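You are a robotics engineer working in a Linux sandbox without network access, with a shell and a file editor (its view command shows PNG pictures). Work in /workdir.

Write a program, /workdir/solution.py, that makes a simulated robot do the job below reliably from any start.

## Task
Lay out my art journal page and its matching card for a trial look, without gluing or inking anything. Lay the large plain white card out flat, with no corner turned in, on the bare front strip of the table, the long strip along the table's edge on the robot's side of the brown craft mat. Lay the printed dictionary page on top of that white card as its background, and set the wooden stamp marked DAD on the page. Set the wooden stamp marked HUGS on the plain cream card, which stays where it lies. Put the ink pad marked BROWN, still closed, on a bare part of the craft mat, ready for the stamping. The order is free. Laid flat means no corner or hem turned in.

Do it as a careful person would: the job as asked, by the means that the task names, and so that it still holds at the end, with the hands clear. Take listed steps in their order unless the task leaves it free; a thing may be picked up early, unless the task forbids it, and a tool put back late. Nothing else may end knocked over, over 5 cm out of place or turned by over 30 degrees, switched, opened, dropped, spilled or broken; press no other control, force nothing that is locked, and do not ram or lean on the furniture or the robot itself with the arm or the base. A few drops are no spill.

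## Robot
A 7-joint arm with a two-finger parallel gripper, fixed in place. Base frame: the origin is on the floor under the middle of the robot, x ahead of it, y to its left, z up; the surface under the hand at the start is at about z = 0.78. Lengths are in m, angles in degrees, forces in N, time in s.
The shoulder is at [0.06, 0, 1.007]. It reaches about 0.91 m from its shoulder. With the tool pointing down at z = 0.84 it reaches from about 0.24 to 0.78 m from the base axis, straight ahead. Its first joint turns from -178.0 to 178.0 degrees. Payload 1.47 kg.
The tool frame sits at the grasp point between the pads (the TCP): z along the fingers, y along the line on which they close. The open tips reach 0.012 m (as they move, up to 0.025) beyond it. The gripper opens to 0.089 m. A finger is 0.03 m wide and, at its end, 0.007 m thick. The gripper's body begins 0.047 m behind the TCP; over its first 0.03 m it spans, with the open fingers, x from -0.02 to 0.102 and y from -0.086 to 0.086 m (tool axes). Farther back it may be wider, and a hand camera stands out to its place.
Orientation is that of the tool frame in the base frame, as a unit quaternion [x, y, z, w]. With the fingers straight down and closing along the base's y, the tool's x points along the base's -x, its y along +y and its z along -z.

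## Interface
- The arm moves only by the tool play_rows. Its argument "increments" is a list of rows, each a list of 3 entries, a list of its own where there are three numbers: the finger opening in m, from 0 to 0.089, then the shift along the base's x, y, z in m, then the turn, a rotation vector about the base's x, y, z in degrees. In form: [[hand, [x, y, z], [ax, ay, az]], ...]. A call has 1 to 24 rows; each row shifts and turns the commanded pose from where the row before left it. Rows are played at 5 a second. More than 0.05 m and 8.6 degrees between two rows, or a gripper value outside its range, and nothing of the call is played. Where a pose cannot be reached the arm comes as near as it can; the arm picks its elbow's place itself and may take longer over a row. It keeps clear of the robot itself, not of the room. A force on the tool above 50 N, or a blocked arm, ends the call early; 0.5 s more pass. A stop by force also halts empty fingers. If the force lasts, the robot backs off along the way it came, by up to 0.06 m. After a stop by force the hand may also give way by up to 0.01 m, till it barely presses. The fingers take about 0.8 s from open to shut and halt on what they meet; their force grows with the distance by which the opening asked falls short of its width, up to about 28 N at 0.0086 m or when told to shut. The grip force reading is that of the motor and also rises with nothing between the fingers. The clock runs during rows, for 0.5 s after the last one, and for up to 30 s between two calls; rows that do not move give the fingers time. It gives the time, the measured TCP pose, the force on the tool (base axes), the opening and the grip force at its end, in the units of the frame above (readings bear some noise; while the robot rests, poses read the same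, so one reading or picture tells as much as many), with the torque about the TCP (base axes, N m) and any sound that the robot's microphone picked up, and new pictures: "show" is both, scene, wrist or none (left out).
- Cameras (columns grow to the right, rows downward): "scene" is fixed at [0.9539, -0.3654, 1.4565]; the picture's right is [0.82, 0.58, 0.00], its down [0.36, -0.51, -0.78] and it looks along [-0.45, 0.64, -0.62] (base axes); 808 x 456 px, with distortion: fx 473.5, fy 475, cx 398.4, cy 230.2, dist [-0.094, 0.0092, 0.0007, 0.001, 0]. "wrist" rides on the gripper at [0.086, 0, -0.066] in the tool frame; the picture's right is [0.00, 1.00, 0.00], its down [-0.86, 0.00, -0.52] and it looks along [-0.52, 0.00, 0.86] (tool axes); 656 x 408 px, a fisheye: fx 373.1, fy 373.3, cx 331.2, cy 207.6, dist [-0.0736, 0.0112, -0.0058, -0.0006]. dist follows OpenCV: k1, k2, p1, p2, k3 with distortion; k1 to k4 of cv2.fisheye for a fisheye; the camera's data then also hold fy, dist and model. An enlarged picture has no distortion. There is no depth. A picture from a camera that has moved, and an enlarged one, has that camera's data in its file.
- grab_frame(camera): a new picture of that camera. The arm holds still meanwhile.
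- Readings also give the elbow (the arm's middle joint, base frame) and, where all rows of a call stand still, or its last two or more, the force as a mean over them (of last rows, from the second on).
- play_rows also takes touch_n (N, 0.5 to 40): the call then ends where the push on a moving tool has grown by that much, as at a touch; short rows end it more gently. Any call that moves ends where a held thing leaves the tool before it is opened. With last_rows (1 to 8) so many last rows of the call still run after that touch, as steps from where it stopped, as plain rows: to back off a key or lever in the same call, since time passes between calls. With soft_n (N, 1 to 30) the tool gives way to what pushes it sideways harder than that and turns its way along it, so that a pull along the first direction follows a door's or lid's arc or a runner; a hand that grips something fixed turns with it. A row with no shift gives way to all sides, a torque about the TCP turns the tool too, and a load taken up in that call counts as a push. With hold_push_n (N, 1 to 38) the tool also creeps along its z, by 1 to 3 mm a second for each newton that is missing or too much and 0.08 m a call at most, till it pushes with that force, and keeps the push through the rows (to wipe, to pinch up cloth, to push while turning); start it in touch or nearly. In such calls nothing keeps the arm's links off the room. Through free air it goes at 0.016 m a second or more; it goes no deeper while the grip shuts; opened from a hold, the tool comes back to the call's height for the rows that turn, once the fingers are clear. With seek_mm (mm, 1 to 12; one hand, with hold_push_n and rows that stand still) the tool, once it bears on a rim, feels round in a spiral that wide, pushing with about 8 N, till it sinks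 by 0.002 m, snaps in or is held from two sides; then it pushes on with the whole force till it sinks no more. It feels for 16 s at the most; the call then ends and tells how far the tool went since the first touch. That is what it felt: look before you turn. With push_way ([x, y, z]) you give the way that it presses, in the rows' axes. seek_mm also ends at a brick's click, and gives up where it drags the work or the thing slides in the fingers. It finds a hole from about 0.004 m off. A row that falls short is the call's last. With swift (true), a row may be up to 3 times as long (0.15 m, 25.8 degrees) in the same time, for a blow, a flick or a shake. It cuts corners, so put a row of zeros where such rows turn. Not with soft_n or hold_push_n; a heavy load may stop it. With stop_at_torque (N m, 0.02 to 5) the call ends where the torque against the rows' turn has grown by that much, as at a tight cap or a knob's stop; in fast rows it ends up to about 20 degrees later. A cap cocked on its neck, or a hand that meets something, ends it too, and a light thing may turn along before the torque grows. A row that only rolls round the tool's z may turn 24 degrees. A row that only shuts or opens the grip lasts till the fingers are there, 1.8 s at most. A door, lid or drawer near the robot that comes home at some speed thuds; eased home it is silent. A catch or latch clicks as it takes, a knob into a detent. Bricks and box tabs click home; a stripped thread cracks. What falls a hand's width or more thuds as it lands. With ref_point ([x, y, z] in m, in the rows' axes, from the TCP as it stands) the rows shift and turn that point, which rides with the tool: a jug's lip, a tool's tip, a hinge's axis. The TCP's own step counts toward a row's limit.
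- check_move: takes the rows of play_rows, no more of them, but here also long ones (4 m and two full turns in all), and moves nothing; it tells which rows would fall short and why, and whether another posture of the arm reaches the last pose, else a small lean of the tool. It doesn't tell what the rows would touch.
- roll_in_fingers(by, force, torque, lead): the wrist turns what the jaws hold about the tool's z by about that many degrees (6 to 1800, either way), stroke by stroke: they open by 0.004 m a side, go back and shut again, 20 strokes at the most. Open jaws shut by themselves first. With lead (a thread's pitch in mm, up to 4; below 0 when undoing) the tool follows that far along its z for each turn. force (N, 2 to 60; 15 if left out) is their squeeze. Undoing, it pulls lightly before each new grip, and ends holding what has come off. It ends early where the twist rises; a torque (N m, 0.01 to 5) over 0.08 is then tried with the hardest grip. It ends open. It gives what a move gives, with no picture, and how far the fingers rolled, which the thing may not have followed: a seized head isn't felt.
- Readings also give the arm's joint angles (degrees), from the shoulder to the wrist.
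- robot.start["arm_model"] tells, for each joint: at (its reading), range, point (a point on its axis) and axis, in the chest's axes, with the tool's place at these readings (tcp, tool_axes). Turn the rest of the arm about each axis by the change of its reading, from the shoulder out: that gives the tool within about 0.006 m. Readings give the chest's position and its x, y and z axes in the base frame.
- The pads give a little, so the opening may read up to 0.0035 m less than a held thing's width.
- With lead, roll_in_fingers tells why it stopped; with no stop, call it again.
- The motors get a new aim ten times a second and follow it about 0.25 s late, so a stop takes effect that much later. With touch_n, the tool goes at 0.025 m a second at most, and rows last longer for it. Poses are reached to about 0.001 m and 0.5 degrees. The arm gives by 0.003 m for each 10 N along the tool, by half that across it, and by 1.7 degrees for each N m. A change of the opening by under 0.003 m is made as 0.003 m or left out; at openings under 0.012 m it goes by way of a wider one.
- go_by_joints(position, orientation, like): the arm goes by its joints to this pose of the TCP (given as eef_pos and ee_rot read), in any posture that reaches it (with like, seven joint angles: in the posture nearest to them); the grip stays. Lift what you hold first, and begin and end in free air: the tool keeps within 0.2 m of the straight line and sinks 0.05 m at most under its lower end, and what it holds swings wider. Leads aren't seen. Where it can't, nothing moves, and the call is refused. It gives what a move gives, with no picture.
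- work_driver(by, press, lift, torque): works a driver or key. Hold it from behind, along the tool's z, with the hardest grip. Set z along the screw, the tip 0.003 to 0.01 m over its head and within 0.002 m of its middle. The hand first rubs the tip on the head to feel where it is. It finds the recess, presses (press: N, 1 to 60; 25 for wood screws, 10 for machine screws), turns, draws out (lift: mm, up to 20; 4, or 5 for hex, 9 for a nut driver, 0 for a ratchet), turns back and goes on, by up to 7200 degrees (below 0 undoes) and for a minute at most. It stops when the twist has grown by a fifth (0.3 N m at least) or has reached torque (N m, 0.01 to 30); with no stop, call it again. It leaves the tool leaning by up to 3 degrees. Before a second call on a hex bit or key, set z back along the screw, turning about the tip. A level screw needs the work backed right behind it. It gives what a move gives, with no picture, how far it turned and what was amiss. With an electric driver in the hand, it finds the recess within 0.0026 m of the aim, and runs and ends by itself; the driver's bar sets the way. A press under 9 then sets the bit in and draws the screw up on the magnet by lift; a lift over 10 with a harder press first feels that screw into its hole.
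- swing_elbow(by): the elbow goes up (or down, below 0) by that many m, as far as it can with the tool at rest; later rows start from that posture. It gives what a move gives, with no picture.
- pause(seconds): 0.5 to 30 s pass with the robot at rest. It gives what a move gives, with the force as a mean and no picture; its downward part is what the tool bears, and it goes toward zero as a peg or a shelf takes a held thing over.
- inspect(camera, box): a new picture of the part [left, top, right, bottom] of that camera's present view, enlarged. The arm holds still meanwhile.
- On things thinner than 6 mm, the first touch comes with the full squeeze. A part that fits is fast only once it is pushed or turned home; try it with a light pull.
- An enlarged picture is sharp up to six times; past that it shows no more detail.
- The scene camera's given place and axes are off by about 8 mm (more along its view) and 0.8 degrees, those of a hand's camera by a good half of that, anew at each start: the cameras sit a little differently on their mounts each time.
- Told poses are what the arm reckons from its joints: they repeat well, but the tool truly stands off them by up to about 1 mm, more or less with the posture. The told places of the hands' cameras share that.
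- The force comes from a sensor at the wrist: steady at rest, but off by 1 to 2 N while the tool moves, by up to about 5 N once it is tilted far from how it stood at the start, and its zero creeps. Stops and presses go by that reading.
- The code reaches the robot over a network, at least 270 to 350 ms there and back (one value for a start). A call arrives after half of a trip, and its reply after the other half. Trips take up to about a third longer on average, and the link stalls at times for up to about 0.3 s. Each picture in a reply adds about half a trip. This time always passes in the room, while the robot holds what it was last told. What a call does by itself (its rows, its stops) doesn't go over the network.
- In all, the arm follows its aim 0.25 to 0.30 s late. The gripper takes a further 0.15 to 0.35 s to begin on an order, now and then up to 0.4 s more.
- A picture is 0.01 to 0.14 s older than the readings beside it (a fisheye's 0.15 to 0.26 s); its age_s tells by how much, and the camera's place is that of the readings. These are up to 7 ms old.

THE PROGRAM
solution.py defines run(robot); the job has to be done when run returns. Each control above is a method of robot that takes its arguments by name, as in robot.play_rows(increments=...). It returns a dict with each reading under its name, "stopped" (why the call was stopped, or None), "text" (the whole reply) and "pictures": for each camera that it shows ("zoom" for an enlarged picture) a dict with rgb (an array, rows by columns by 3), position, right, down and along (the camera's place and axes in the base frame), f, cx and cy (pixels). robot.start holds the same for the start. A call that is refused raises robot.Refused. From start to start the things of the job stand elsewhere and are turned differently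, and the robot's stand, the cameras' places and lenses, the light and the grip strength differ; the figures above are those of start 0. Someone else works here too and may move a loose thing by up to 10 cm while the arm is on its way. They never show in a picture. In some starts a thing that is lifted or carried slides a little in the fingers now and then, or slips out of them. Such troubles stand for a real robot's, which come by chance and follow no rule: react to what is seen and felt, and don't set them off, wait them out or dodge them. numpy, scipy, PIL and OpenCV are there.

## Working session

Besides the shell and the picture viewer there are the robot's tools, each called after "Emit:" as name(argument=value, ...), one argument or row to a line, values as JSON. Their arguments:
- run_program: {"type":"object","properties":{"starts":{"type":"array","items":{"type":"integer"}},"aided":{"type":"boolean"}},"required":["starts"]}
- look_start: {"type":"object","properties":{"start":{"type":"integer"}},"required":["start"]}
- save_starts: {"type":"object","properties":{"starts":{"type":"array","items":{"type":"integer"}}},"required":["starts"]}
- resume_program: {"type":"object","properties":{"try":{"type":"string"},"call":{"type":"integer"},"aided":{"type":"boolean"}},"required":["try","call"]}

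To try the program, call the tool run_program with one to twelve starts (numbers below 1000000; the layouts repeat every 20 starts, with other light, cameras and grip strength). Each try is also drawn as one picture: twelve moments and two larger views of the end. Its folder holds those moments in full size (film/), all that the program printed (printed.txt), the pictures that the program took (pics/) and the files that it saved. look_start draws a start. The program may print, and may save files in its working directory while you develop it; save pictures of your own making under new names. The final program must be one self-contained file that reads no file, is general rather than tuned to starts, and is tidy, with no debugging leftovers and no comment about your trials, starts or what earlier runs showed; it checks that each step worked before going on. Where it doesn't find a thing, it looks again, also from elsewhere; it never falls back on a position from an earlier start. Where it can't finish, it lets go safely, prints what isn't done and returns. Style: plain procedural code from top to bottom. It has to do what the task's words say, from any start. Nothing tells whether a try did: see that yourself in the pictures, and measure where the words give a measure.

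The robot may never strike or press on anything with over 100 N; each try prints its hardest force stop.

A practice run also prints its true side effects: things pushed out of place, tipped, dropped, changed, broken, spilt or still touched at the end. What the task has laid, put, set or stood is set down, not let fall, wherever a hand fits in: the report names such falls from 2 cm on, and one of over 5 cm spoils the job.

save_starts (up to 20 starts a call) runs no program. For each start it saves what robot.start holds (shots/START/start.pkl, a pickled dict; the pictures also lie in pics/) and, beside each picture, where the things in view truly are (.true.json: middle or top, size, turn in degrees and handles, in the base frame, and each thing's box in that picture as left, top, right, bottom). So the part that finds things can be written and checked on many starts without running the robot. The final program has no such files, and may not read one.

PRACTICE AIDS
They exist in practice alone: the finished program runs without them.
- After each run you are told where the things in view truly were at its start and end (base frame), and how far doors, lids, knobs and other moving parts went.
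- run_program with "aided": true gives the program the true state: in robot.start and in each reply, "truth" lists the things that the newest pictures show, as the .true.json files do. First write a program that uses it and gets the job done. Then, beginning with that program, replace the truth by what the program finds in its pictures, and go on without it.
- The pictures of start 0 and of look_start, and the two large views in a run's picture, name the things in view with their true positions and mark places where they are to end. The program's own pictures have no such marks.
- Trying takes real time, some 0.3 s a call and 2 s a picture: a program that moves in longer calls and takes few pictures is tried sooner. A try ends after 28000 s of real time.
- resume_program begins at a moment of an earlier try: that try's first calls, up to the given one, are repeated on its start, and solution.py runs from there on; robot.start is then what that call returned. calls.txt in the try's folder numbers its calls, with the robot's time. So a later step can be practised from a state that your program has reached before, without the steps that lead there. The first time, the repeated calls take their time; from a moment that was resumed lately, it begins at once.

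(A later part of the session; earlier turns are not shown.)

Emit:
run_program(
  starts=[0,1,2,3,7,10],
  aided=true,
)

```text
start 0: the program ran to its end; ended at 25 s after 18 calls; force stops 0; side effects: none; picture: runs/004_start0/film.png
truly, at the start (base frame, m): white journal card middle [0.545, 0.559, 0.781], its own corners [[0.423, 0.541, 0.781], [0.518, 0.438, 0.781], [0.667, 0.576, 0.781], [0.573, 0.679, 0.781]], 100% lying open; table front strip top [0.361, 0.29, 0.78], turned -45.0 degrees; dictionary page middle [0.64, 0.502, 0.781], its own corners [[0.518, 0.469, 0.781], [0.641, 0.375, 0.783], [0.761, 0.536, 0.783], [0.639, 0.629, 0.781]], 100% lying open; rubber stamp middle [0.304, 0.487, 0.793], turned 47.0 degrees; rubber stamp middle [0.8, 0.036, 0.793], turned 18.0 degrees; cream card panel middle [0.694, 0.468, 0.781], its own corners [[0.616, 0.407, 0.781], [0.722, 0.374, 0.781], [0.771, 0.528, 0.781], [0.665, 0.562, 0.781]], 100% lying open; ink pad middle [0.56, 0.098, 0.788], turned -27.0 degrees; craft mat top [0.58, 0.552, 0.78], turned -45.0 degrees; brown ink pad lid middle [0.56, 0.098, 0.798], turned to -0.0 degrees (shut 0.0, open 105.0)
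truly, at the end (base frame, m): white journal card middle [0.545, 0.559, 0.781], its own corners [[0.423, 0.541, 0.781], [0.518, 0.438, 0.781], [0.667, 0.576, 0.781], [0.573, 0.679, 0.781]], 100% lying open; table front strip top [0.361, 0.29, 0.78], turned -45.0 degrees; dictionary page middle [0.64, 0.502, 0.781], its own corners [[0.518, 0.469, 0.781], [0.641, 0.375, 0.783], [0.761, 0.536, 0.783], [0.639, 0.629, 0.781]], 100% lying open; rubber stamp middle [0.304, 0.487, 0.793], turned 47.0 degrees; rubber stamp middle [0.8, 0.036, 0.793], turned 18.0 degrees; cream card panel middle [0.694, 0.468, 0.781], its own corners [[0.616, 0.407, 0.781], [0.722, 0.374, 0.781], [0.771, 0.528, 0.781], [0.665, 0.562, 0.781]], 100% lying open; ink pad middle [0.56, 0.098, 0.788], turned -27.0 degrees; craft mat top [0.58, 0.552, 0.78], turned -45.0 degrees; brown ink pad lid middle [0.56, 0.098, 0.798], turned to -0.0 degrees (shut 0.0, open 105.0); marker middle [0.731, 0.348, 0.787], turned -28.0 degrees
truly, parts that move: brown ink pad lid turns from 0 (shut) to 105 (open) degrees: -0 at the start, -0 to -0 on the way, -0 at the end; blue ink pad lid turns from 0 (shut) to 105 (open) degrees: -0 at the start, -0 to -0 on the way, -0 at the end; press crank turns from 0 (shut) to 360 (open) degrees: -0 at the start, -0 to -0 on the way, -0 at the end
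mat t 3.7 p [0.4814, 0.4536, 1.1295] F [0.0, -0.3, -0.1] T [0.04, 0.0, 0.02] open 0.0888 q [51.8, 4.7, -4.5, 96.8, -1.4, 47.7, 3.2] stop None
   miss 0.0006
calR t 7.6 p [0.4728, 0.4118, 1.0482] F [0.1, -0.3, -0.2] T [0.04, 0.01, 0.02] open 0.0888 q [54.3, 17.7, -2.2, 83.8, -19.7, 76.3, 86.6] stop None
   miss 0.0006
mat2 t 10.9 p [0.5528, 0.4818, 0.9795] F [0.2, -0.1, 0.0] T [0.01, 0.02, 0.01] open 0.0888 q [33.2, 23.2, 12.6, 97.6, -9.2, 28.7, 5.3] stop None
   miss 0.001
calL t 14.2 p [0.4392, 0.4436, 1.0477] F [0.1, -0.1, 0.0] T [0.03, 0.03, 0.0] open 0.0888 q [12.7, 19.9, 36.4, 85.6, 7.7, 72.7, -75.4] stop None
   miss 0.0017
left t 17.0 p [0.167, 0.5243, 1.1343] F [0.6, -0.1, 0.1] T [0.01, 0.07, 0.04] open 0.0888 q [20.4, -13.7, 51.6, 106.9, 14.8, 57.1, -10.2] stop None
   miss 0.0005
mid t 20.2 p [0.3642, 0.3325, 1.1383] F [0.0, -0.3, -0.5] T [0.07, -0.02, 0.02] open 0.0888 q [11.0, -24.0, 28.4, 115.5, 15.8, 66.4, -12.3] stop None
   miss 0.0005
right t 23.3 p [0.6489, 0.1185, 1.1309] F [0.2, 0.4, 0.0] T [-0.03, 0.01, -0.02] open 0.0888 q [-5.7, 3.1, 17.8, 97.0, -1.7, 52.2, 1.1] stop None
   miss 0.0006

start 1: the program ran to its end; ended at 27 s after 18 calls; force stops 0; side effects: none; picture: runs/004_start1/film.png
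truly, at the start (base frame, m): white journal card middle [0.51, 0.594, 0.781], its own corners [[0.388, 0.577, 0.781], [0.482, 0.474, 0.781], [0.632, 0.611, 0.781], [0.537, 0.714, 0.781]], 100% lying open; table front strip top [0.325, 0.325, 0.78], turned -45.0 degrees; dictionary page middle [0.604, 0.537, 0.781], its own corners [[0.482, 0.504, 0.781], [0.606, 0.41, 0.783], [0.726, 0.571, 0.783], [0.604, 0.664, 0.781]], 100% lying open; rubber stamp middle [0.08, 0.606, 0.793], turned -28.0 degrees; rubber stamp middle [0.829, 0.181, 0.793], turned -118.0 degrees; cream card panel middle [0.658, 0.503, 0.781], its own corners [[0.581, 0.442, 0.781], [0.687, 0.409, 0.781], [0.736, 0.563, 0.781], [0.63, 0.597, 0.781]], 100% lying open; ink pad middle [0.588, 0.169, 0.788], turned 111.0 degrees; craft mat top [0.544, 0.587, 0.78], turned -45.0 degrees
truly, at the end (base frame, m): white journal card middle [0.51, 0.594, 0.781], its own corners [[0.388, 0.577, 0.781], [0.482, 0.474, 0.781], [0.632, 0.611, 0.781], [0.537, 0.714, 0.781]], 100% lying open; table front strip top [0.325, 0.325, 0.78], turned -45.0 degrees; dictionary page middle [0.604, 0.537, 0.781], its own corners [[0.482, 0.504, 0.781], [0.606, 0.41, 0.783], [0.726, 0.571, 0.783], [0.604, 0.664, 0.781]], 100% lying open; rubber stamp middle [0.08, 0.606, 0.793], turned -28.0 degrees; rubber stamp middle [0.829, 0.181, 0.793], turned -118.0 degrees; cream card panel middle [0.658, 0.503, 0.781], its own corners [[0.581, 0.442, 0.781], [0.687, 0.409, 0.781], [0.736, 0.563, 0.781], [0.63, 0.597, 0.781]], 100% lying open; ink pad middle [0.588, 0.169, 0.788], turned 111.0 degrees; craft mat top [0.544, 0.587, 0.78], turned -45.0 degrees; brown ink pad lid middle [0.588, 0.169, 0.798], turned to -0.0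 degrees (shut 0.0, open 105.0); marker middle [0.695, 0.383, 0.787], turned -28.0 degrees
truly, parts that move: brown ink pad lid turns from 0 (shut) to 105 (open) degrees: -0 at the start, -0 to -0 on the way, -0 at the end; blue ink pad lid turns from 0 (shut) to 105 (open) degrees: -0 at the start, -0 to -0 on the way, -0 at the end; press crank turns from 0 (shut) to 360 (open) degrees: -0 at the start, -0 to -0 on the way, -0 at the end
mat t 3.6 p [0.4454, 0.4888, 1.1293] F [0.3, -0.1, -0.9] T [0.06, -0.01, 0.01] open 0.0888 q [43.0, 5.6, 10.5, 95.8, -6.8, 48.2, 11.2] stop None
   miss 0.0007
calR t 7.6 p [0.4367, 0.4461, 1.0487] F [-0.2, 0.0, 0.1] T [0.01, -0.02, 0.0] open 0.0888 q [53.1, 19.9, 5.8, 80.1, -22.2, 80.4, 92.4] stop None
   miss 0.0005
mat2 t 11.4 p [0.5163, 0.5157, 0.978] F [0.3, -0.1, -0.4] T [0.04, 0.03, 0.02] open 0.0888 q [32.9, 23.8, 18.2, 97.3, -17.9, 29.7, 15.7] stop None
   miss 0.0014
calL t 15.0 p [0.4033, 0.48, 1.0497] F [0.2, 0.1, -0.2] T [-0.01, 0.04, 0.01] open 0.0888 q [9.1, 22.3, 48.0, 86.4, 2.0, 70.0, -67.0] stop None
   miss 0.0011
left t 17.9 p [0.1345, 0.5584, 1.1332] F [0.6, 0.1, -1.0] T [0.03, 0.06, 0.03] open 0.0888 q [18.0, -5.2, 61.6, 101.3, 6.5, 56.5, -4.0] stop None
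   miss 0.0007
mid t 21.4 p [0.3322, 0.3635, 1.1389] F [-0.1, -0.3, -0.5] T [0.07, -0.01, 0.01] open 0.0888 q [10.0, -25.0, 33.4, 114.9, 18.8, 67.0, -14.7] stop None
   miss 0.0004
right t 24.9 p [0.6141, 0.1505, 1.1312] F [-0.1, -0.4, -0.6] T [0.05, -0.06, 0.02] open 0.0888 q [-8.4, -2.5, 23.2, 103.1, 1.1, 51.4, -0.5] stop None
   miss 0.0006

start 2: the program ran to its end; ended at 24 s after 18 calls; force stops 0; side effects: none; picture: runs/004_start2/film.png
truly, at the start (base frame, m): white journal card middle [0.51, 0.523, 0.781], its own corners [[0.388, 0.506, 0.781], [0.483, 0.403, 0.781], [0.632, 0.54, 0.781], [0.538, 0.643, 0.781]], 100% lying open; table front strip top [0.325, 0.255, 0.78], turned -45.0 degrees; dictionary page middle [0.605, 0.466, 0.781], its own corners [[0.482, 0.433, 0.781], [0.606, 0.339, 0.783], [0.726, 0.5, 0.783], [0.604, 0.593, 0.781]], 100% lying open; rubber stamp middle [0.32, 0.359, 0.793], turned -160.0 degrees; rubber stamp middle [0.778, 0.099, 0.793], turned 175.0 degrees; cream card panel middle [0.659, 0.432, 0.781], its own corners [[0.581, 0.372, 0.781], [0.687, 0.338, 0.781], [0.736, 0.492, 0.781], [0.63, 0.526, 0.781]], 100% lying open; ink pad middle [0.611, 0.031, 0.788], turned -11.0 degrees; craft mat top [0.544, 0.516, 0.78], turned -45.0 degrees; burnisher middle [0.292, 0.652, 0.783], turned 42.0 degrees; press crank middle [0.035, 0.841, 0.891], turned to -0.0 degrees (shut 0.0, open 360.0)
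truly, at the end (base frame, m): white journal card middle [0.51, 0.523, 0.781], its own corners [[0.388, 0.506, 0.781], [0.483, 0.403, 0.781], [0.632, 0.54, 0.781], [0.538, 0.643, 0.781]], 100% lying open; table front strip top [0.325, 0.255, 0.78], turned -45.0 degrees; dictionary page middle [0.605, 0.466, 0.781], its own corners [[0.482, 0.433, 0.781], [0.606, 0.339, 0.783], [0.726, 0.5, 0.783], [0.604, 0.593, 0.781]], 100% lying open; rubber stamp middle [0.32, 0.359, 0.793], turned -160.0 degrees; rubber stamp middle [0.778, 0.099, 0.793], turned 175.0 degrees; cream card panel middle [0.659, 0.432, 0.781], its own corners [[0.581, 0.372, 0.781], [0.687, 0.338, 0.781], [0.736, 0.492, 0.781], [0.63, 0.526, 0.781]], 100% lying open; ink pad middle [0.611, 0.031, 0.788], turned -11.0 degrees; craft mat top [0.544, 0.516, 0.78], turned -45.0 degrees; brown ink pad lid middle [0.611, 0.031, 0.798], turned to -0.0 degrees (shut 0.0, open 105.0); marker middle [0.696, 0.312, 0.787], turned -28.0 degrees
truly, parts that move: press crank turns from 0 (shut) to 360 (open) degrees: -0 at the start, -0 to -0 on the way, -0 at the end; blue ink pad lid turns from 0 (shut) to 105 (open) degrees: -0 at the start, -0 to -0 on the way, -0 at the end; brown ink pad lid turns from 0 (shut) to 105 (open) degrees: -0 at the start, -0 to -0 on the way, -0 at the end
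mat t 3.0 p [0.4455, 0.4167, 1.1293] F [-0.6, -0.2, 0.3] T [0.0, -0.05, -0.02] open 0.0889 q [56.2, -5.5, -8.2, 108.4, -2.9, 46.1, 4.4] stop None
   miss 0.0006
calR t 6.7 p [0.436, 0.3761, 1.0487] F [0.1, 0.2, 0.0] T [-0.03, 0.01, -0.01] open 0.0889 q [54.8, 7.5, -1.5, 97.0, -20.8, 74.3, 88.8] stop None
   miss 0.0012
mat2 t 10.2 p [0.5166, 0.445, 0.9785] F [-0.5, -0.1, 0.2] T [0.0, -0.06, -0.03] open 0.0889 q [38.0, 13.5, 6.5, 110.7, -2.4, 25.1, 0.7] stop None
   miss 0.0011
calL t 13.5 p [0.4028, 0.4088, 1.0481] F [-0.3, -0.2, -0.7] T [0.07, -0.02, -0.01] open 0.0889 q [24.1, 6.5, 19.0, 99.3, 18.6, 70.7, -82.7] stop None
   miss 0.0008
left t 16.1 p [0.1336, 0.4875, 1.1337] F [-0.4, -0.2, -0.3] T [0.05, -0.05, -0.02] open 0.0889 q [28.3, -23.1, 43.2, 113.9, 22.5, 59.9, -16.0] stop None
   miss 0.0003
mid t 19.3 p [0.3285, 0.2971, 1.1384] F [-0.3, -0.1, -0.2] T [0.03, -0.06, -0.01] open 0.0889 q [15.5, -33.6, 22.6, 122.9, 17.7, 69.2, -14.7] stop None
   miss 0.0011
right t 23.0 p [0.6115, 0.0861, 1.1314] F [-0.3, 0.2, 0.1] T [-0.03, -0.02, -0.02] open 0.0889 q [-4.8, -5.8, 13.1, 106.9, 1.6, 50.6, -1.3] stop None
   miss 0.0017

start 3: the program ran to its end; ended at 26 s after 18 calls; force stops 0; side effects: none; picture: runs/004_start3/film.png
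truly, at the start (base frame, m): white journal card middle [0.545, 0.559, 0.781], its own corners [[0.423, 0.541, 0.781], [0.518, 0.438, 0.781], [0.667, 0.576, 0.781], [0.573, 0.679, 0.781]], 100% lying open; table front strip top [0.361, 0.29, 0.78], turned -45.0 degrees; dictionary page middle [0.64, 0.502, 0.781], its own corners [[0.518, 0.469, 0.781], [0.641, 0.375, 0.783], [0.761, 0.536, 0.783], [0.639, 0.629, 0.781]], 100% lying open; rubber stamp middle [0.029, 0.61, 0.793], turned -65.0 degrees; rubber stamp middle [0.795, 0.282, 0.793], turned 170.0 degrees; cream card panel middle [0.694, 0.468, 0.781], its own corners [[0.616, 0.407, 0.781], [0.722, 0.374, 0.781], [0.771, 0.528, 0.781], [0.665, 0.562, 0.781]], 100% lying open; ink pad middle [0.462, 0.131, 0.788], turned -117.0 degrees; craft mat top [0.58, 0.552, 0.78], turned -45.0 degrees; brown ink pad lid middle [0.462, 0.131, 0.798], turned to -0.0 degrees (shut 0.0, open 105.0)
truly, at the end (base frame, m): white journal card middle [0.545, 0.559, 0.781], its own corners [[0.423, 0.541, 0.781], [0.518, 0.438, 0.781], [0.667, 0.576, 0.781], [0.573, 0.679, 0.781]], 100% lying open; table front strip top [0.361, 0.29, 0.78], turned -45.0 degrees; dictionary page middle [0.64, 0.502, 0.781], its own corners [[0.518, 0.469, 0.781], [0.641, 0.375, 0.783], [0.761, 0.536, 0.783], [0.639, 0.629, 0.781]], 100% lying open; rubber stamp middle [0.029, 0.61, 0.793], turned -65.0 degrees; rubber stamp middle [0.795, 0.282, 0.793], turned 170.0 degrees; cream card panel middle [0.694, 0.468, 0.781], its own corners [[0.616, 0.407, 0.781], [0.722, 0.374, 0.781], [0.771, 0.528, 0.781], [0.665, 0.562, 0.781]], 100% lying open; ink pad middle [0.462, 0.131, 0.788], turned -117.0 degrees; craft mat top [0.58, 0.552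, 0.78], turned -45.0 degrees; brown ink pad lid middle [0.462, 0.131, 0.798], turned to -0.0 degrees (shut 0.0, open 105.0); marker middle [0.731, 0.348, 0.787], turned -28.0 degrees
truly, parts that move: brown ink pad lid turns from 0 (shut) to 105 (open) degrees: -0 at the start, -0 to -0 on the way, -0 at the end; blue ink pad lid turns from 0 (shut) to 105 (open) degrees: -0 at the start, -0 to -0 on the way, -0 at the end; press crank turns from 0 (shut) to 360 (open) degrees: -0 at the start, -0 to -0 on the way, -0 at the end
mat t 3.9 p [0.4807, 0.4535, 1.1288] F [0.0, 0.8, -1.0] T [-0.01, -0.06, -0.04] open 0.0887 q [56.1, 4.6, -8.9, 97.2, -1.0, 47.4, 2.9] stop None
   miss 0.0007
calR t 7.7 p [0.4736, 0.411, 1.0489] F [-1.1, 1.1, 0.6] T [-0.11, -0.13, -0.01] open 0.0887 q [62.2, 18.0, -12.0, 83.8, -16.6, 75.7, 84.6] stop None
   miss 0.0008
mat2 t 11.0 p [0.5508, 0.4821, 0.9805] F [-0.5, 0.9, -0.3] T [-0.04, -0.07, -0.06] open 0.0887 q [39.9, 22.5, 5.1, 97.7, -2.8, 28.7, 1.2] stop None
   miss 0.0019
calL t 14.5 p [0.4404, 0.4439, 1.0471] F [0.7, -0.4, -0.5] T [0.09, 0.11, 0.02] open 0.0887 q [23.6, 17.8, 22.5, 85.8, 13.0, 72.8, -78.5] stop None
   miss 0.0021
left t 17.2 p [0.1668, 0.5242, 1.1334] F [0.7, 0.5, -0.9] T [0.0, 0.08, 0.05] open 0.0887 q [34.7, -10.6, 39.6, 107.2, 9.9, 56.3, -6.5] stop None
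   miss 0.0005
mid t 20.4 p [0.3641, 0.3331, 1.1392] F [0.2, 1.0, -0.5] T [-0.1, 0.01, -0.01] open 0.0887 q [22.4, -22.0, 20.0, 115.5, 10.3, 65.6, -8.4] stop None
   miss 0.0011
right t 24.1 p [0.6482, 0.1193, 1.1311] F [-0.8, 1.3, -0.2] T [-0.13, -0.12, -0.08] open 0.0887 q [5.3, 2.6, 6.4, 97.7, -0.6, 51.4, 0.3] stop None
   miss 0.001

start 7: the program ran to its end; ended at 26 s after 18 calls; force stops 0; side effects: none; picture: runs/004_start7/film.png
truly, at the start (base frame, m): white journal card middle [0.681, 0.109, 0.781], its own corners [[0.582, 0.183, 0.781], [0.576, 0.044, 0.781], [0.779, 0.035, 0.781], [0.785, 0.174, 0.781]], 100% lying open; table front strip top [0.36, 0.05, 0.78], turned -90.0 degrees; dictionary page middle [0.707, 0.002, 0.781], its own corners [[0.597, 0.065, 0.781], [0.618, -0.089, 0.783], [0.817, -0.06, 0.783], [0.797, 0.092, 0.781]], 100% lying open; rubber stamp middle [0.281, 0.453, 0.793], turned 84.0 degrees; rubber stamp middle [0.614, -0.378, 0.793], turned -172.0 degrees; cream card panel middle [0.721, -0.06, 0.781], its own corners [[0.624, -0.048, 0.781], [0.675, -0.147, 0.781], [0.819, -0.072, 0.781], [0.768, 0.026, 0.781]], 100% lying open; ink pad middle [0.382, -0.367, 0.788], turned 95.0 degrees; craft mat top [0.7, 0.08, 0.78], turned -90.0 degrees; brown ink pad lid middle [0.382, -0.367, 0.798], turned to -0.0 degrees (shut 0.0, open 105.0); marker middle [0.663, -0.171, 0.787], turned -73.0 degrees; screw handle middle [0.705, -0.656, 1.001], turned to 0.0 degrees (shut 0.0, open 360.0)
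truly, at the end (base frame, m): white journal card middle [0.681, 0.109, 0.781], its own corners [[0.582, 0.183, 0.781], [0.576, 0.044, 0.781], [0.779, 0.035, 0.781], [0.785, 0.174, 0.781]], 100% lying open; table front strip top [0.36, 0.05, 0.78], turned -90.0 degrees; dictionary page middle [0.707, 0.002, 0.781], its own corners [[0.597, 0.065, 0.781], [0.618, -0.089, 0.783], [0.817, -0.06, 0.783], [0.797, 0.092, 0.781]], 100% lying open; rubber stamp middle [0.281, 0.453, 0.793], turned 84.0 degrees; rubber stamp middle [0.614, -0.378, 0.793], turned -172.0 degrees; cream card panel middle [0.721, -0.06, 0.781], its own corners [[0.624, -0.048, 0.781], [0.675, -0.147, 0.781], [0.819, -0.072, 0.781], [0.768, 0.026, 0.781]], 100% lying open; ink pad middle [0.382, -0.367, 0.788], turned 95.0 degrees; craft mat top [0.7, 0.08, 0.78], turned -90.0 degrees; brown ink pad lid middle [0.382, -0.367, 0.798], turned to -0.0 degrees (shut 0.0, open 105.0); marker middle [0.663, -0.171, 0.787], turned -73.0 degrees
truly, parts that move: brown ink pad lid turns from 0 (shut) to 105 (open) degrees: -0 at the start, -0 to -0 on the way, -0 at the end; screw handle turns from 0 (shut) to 360 (open) degrees: 0 at the start, 0 to 0 on the way, 0 at the end; blue ink pad lid turns from 0 (shut) to 105 (open) degrees: -0 at the start, -0 to -0 on the way, -0 at the end; press crank turns from 0 (shut) to 360 (open) degrees: -0 at the start, -0 to -0 on the way, -0 at the end
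mat t 3.2 p [0.5597, 0.0807, 1.129] F [0.0, -0.2, -0.2] T [0.03, -0.02, 0.01] open 0.0888 q [30.6, -17.7, -16.7, 119.3, -16.3, 48.3, 21.0] stop None
   miss 0.0009
calR t 7.1 p [0.5249, 0.056, 1.0495] F [0.0, -0.1, -0.1] T [0.01, 0.0, 0.01] open 0.0888 q [20.4, -3.4, -3.9, 109.2, -21.0, 75.2, 97.3] stop None
   miss 0.001
mat2 t 10.8 p [0.6301, 0.0501, 0.9785] F [0.1, -0.2, -0.2] T [0.02, 0.0, 0.02] open 0.0888 q [16.6, 1.8, -11.3, 125.6, -6.9, 21.9, 10.9] stop None
   miss 0.0007
calL t 14.2 p [0.5244, 0.104, 1.0488] F [0.2, -0.3, -0.1] T [0.06, 0.02, 0.01] open 0.0888 q [20.6, -7.0, -15.5, 114.4, 18.7, 66.4, -76.9] stop None
   miss 0.0006
left t 17.0 p [0.3957, 0.3441, 1.1344] F [0.4, -0.1, -0.4] T [0.04, 0.03, 0.02] open 0.0888 q [28.7, -19.0, 14.2, 116.9, 6.7, 56.8, -4.5] stop None
   miss 0.0008
mid t 20.7 p [0.3928, 0.0676, 1.1381] F [0.0, -0.1, -0.4] T [0.01, 0.0, 0.01] open 0.0888 q [12.7, -42.3, -0.7, 131.2, -0.8, 70.9, 0.4] stop None
   miss 0.0009
right t 24.5 p [0.4435, -0.2727, 1.1314] F [0.3, 0.1, -0.1] T [-0.01, 0.04, -0.02] open 0.0888 q [-10.7, -23.9, -20.2, 122.1, -12.3, 53.1, 9.2] stop None
   miss 0.0012

start 10: the program ran to its end; ended at 27 s after 18 calls; force stops 0; side effects: none; picture: runs/004_start10/film.png
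truly, at the start (base frame, m): white journal card middle [0.439, 0.523, 0.781], its own corners [[0.317, 0.506, 0.781], [0.412, 0.403, 0.781], [0.561, 0.54, 0.781], [0.467, 0.643, 0.781]], 100% lying open; table front strip top [0.254, 0.255, 0.78], turned -45.0 degrees; dictionary page middle [0.534, 0.467, 0.781], its own corners [[0.412, 0.433, 0.781], [0.535, 0.339, 0.783], [0.655, 0.501, 0.783], [0.533, 0.593, 0.781]], 100% lying open; rubber stamp middle [0.227, 0.34, 0.793], turned -158.0 degrees; rubber stamp middle [0.559, 0.14, 0.793], turned 49.0 degrees; cream card panel middle [0.588, 0.432, 0.781], its own corners [[0.51, 0.372, 0.781], [0.616, 0.338, 0.781], [0.665, 0.493, 0.781], [0.559, 0.526, 0.781]], 100% lying open; ink pad middle [0.635, 0.021, 0.788], turned -162.0 degrees; craft mat top [0.474, 0.516, 0.78], turned -45.0 degrees; brown ink pad lid middle [0.635, 0.021, 0.798], turned to -0.0 degrees (shut 0.0, open 105.0); marker middle [0.625, 0.313, 0.787], turned -28.0 degrees
truly, at the end (base frame, m): white journal card middle [0.439, 0.523, 0.781], its own corners [[0.317, 0.506, 0.781], [0.412, 0.403, 0.781], [0.561, 0.54, 0.781], [0.467, 0.643, 0.781]], 100% lying open; table front strip top [0.254, 0.255, 0.78], turned -45.0 degrees; dictionary page middle [0.534, 0.467, 0.781], its own corners [[0.412, 0.433, 0.781], [0.535, 0.339, 0.783], [0.655, 0.501, 0.783], [0.533, 0.593, 0.781]], 100% lying open; rubber stamp middle [0.227, 0.34, 0.793], turned -158.0 degrees; rubber stamp middle [0.559, 0.14, 0.793], turned 49.0 degrees; cream card panel middle [0.588, 0.432, 0.781], its own corners [[0.51, 0.372, 0.781], [0.616, 0.338, 0.781], [0.665, 0.493, 0.781], [0.559, 0.526, 0.781]], 100% lying open; ink pad middle [0.635, 0.021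, 0.788], turned -162.0 degrees; craft mat top [0.474, 0.516, 0.78], turned -45.0 degrees; brown ink pad lid middle [0.635, 0.021, 0.798], turned to -0.0 degrees (shut 0.0, open 105.0); marker middle [0.625, 0.313, 0.787], turned -28.0 degrees
truly, parts that move: brown ink pad lid turns from 0 (shut) to 105 (open) degrees: -0 at the start, -0 to -0 on the way, -0 at the end; blue ink pad lid turns from 0 (shut) to 105 (open) degrees: -0 at the start, -0 to -0 on the way, -0 at the end; press crank turns from 0 (shut) to 360 (open) degrees: -0 at the start, -0 to -0 on the way, -0 at the end
mat t 4.3 p [0.3752, 0.4174, 1.1293] F [1.1, 0.7, -0.4] T [-0.07, 0.12, 0.01] open 0.0887 q [75.2, -14.7, -18.2, 116.7, -14.3, 47.3, 18.1] stop None
   miss 0.0003
calR t 8.2 p [0.3669, 0.3755, 1.0483] F [-0.3, 0.1, 0.6] T [-0.01, -0.02, 0.0] open 0.0887 q [65.6, -0.3, -5.7, 106.0, -20.7, 75.0, 95.7] stop None
   miss 0.0003
mat2 t 11.7 p [0.4465, 0.4451, 0.9791] F [1.2, 0.3, -0.3] T [-0.03, 0.13, 0.04] open 0.0887 q [56.9, 4.9, -7.6, 121.7, -4.4, 22.8, 7.9] stop None
   miss 0.0007
calL t 15.2 p [0.3326, 0.4087, 1.0476] F [1.2, 0.0, -0.7] T [0.05, 0.17, 0.05] open 0.0887 q [54.5, -3.5, -6.2, 110.9, 20.3, 67.3, -78.8] stop None
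   miss 0.0013
left t 18.0 p [0.0711, 0.4877, 1.1346] F [1.7, 0.2, -0.6] T [0.0, 0.21, 0.1] open 0.0887 q [59.3, -18.9, 24.7, 115.5, 11.0, 57.2, -8.1] stop None
   miss 0.0015
mid t 21.4 p [0.2637, 0.2913, 1.1381] F [0.9, 0.2, -0.7] T [0.02, 0.09, 0.01] open 0.0887 q [46.3, -39.2, 5.5, 129.2, 5.5, 69.9, -4.9] stop None
   miss 0.0005
right t 25.3 p [0.5425, 0.0847, 1.1317] F [0.0, 0.1, 0.3] T [-0.01, 0.02, -0.04] open 0.0887 q [22.1, -19.0, -10.2, 119.4, -5.7, 51.4, 4.3] stop None
   miss 0.0008
```

```bash
cd /workdir; ls runs/004_start1; cat > dev/mont.py <<'EOF'
import cv2, numpy as np
def montage(ims, cols, w, h, path, labels=None):
    rows = (len(ims)+cols-1)//cols; out = np.zeros((rows*h, cols*w, 3), np.uint8)
    for i, im in enumerate(ims):
        if im.ndim == 2: im = np.dstack([im]*3)
        im = np.clip(im, 0, 255).astype(np.uint8)
        s = min(w/im.shape[1], h/im.shape[0]); im = cv2.resize(im, None, fx=s, fy=s, interpolation=cv2.INTER_AREA)[:h, :w].copy()
        if labels: cv2.putText(im, str(labels[i]), (3, 14), 0, 0.45, (255, 0, 0), 1)
        out[i//cols*h:i//cols*h+im.shape[0], i%cols*w:i%cols*w+im.shape[1]] = im
    cv2.imwrite(path, out[..., ::-1])
EOF
python3 -c "
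import sys; sys.path.insert(0,'dev')
from mont import *; import pickle
L=pickle.load(open('runs/004_start1/log.pkl','rb'))['log']
montage([x['pic']['rgb'] for x in L],3,560,350,'v/a.png',[x['tag'] for x in L])
"
```

```text
calls.txt
film
film.png
log.pkl
pics
printed.txt
solution.py
```

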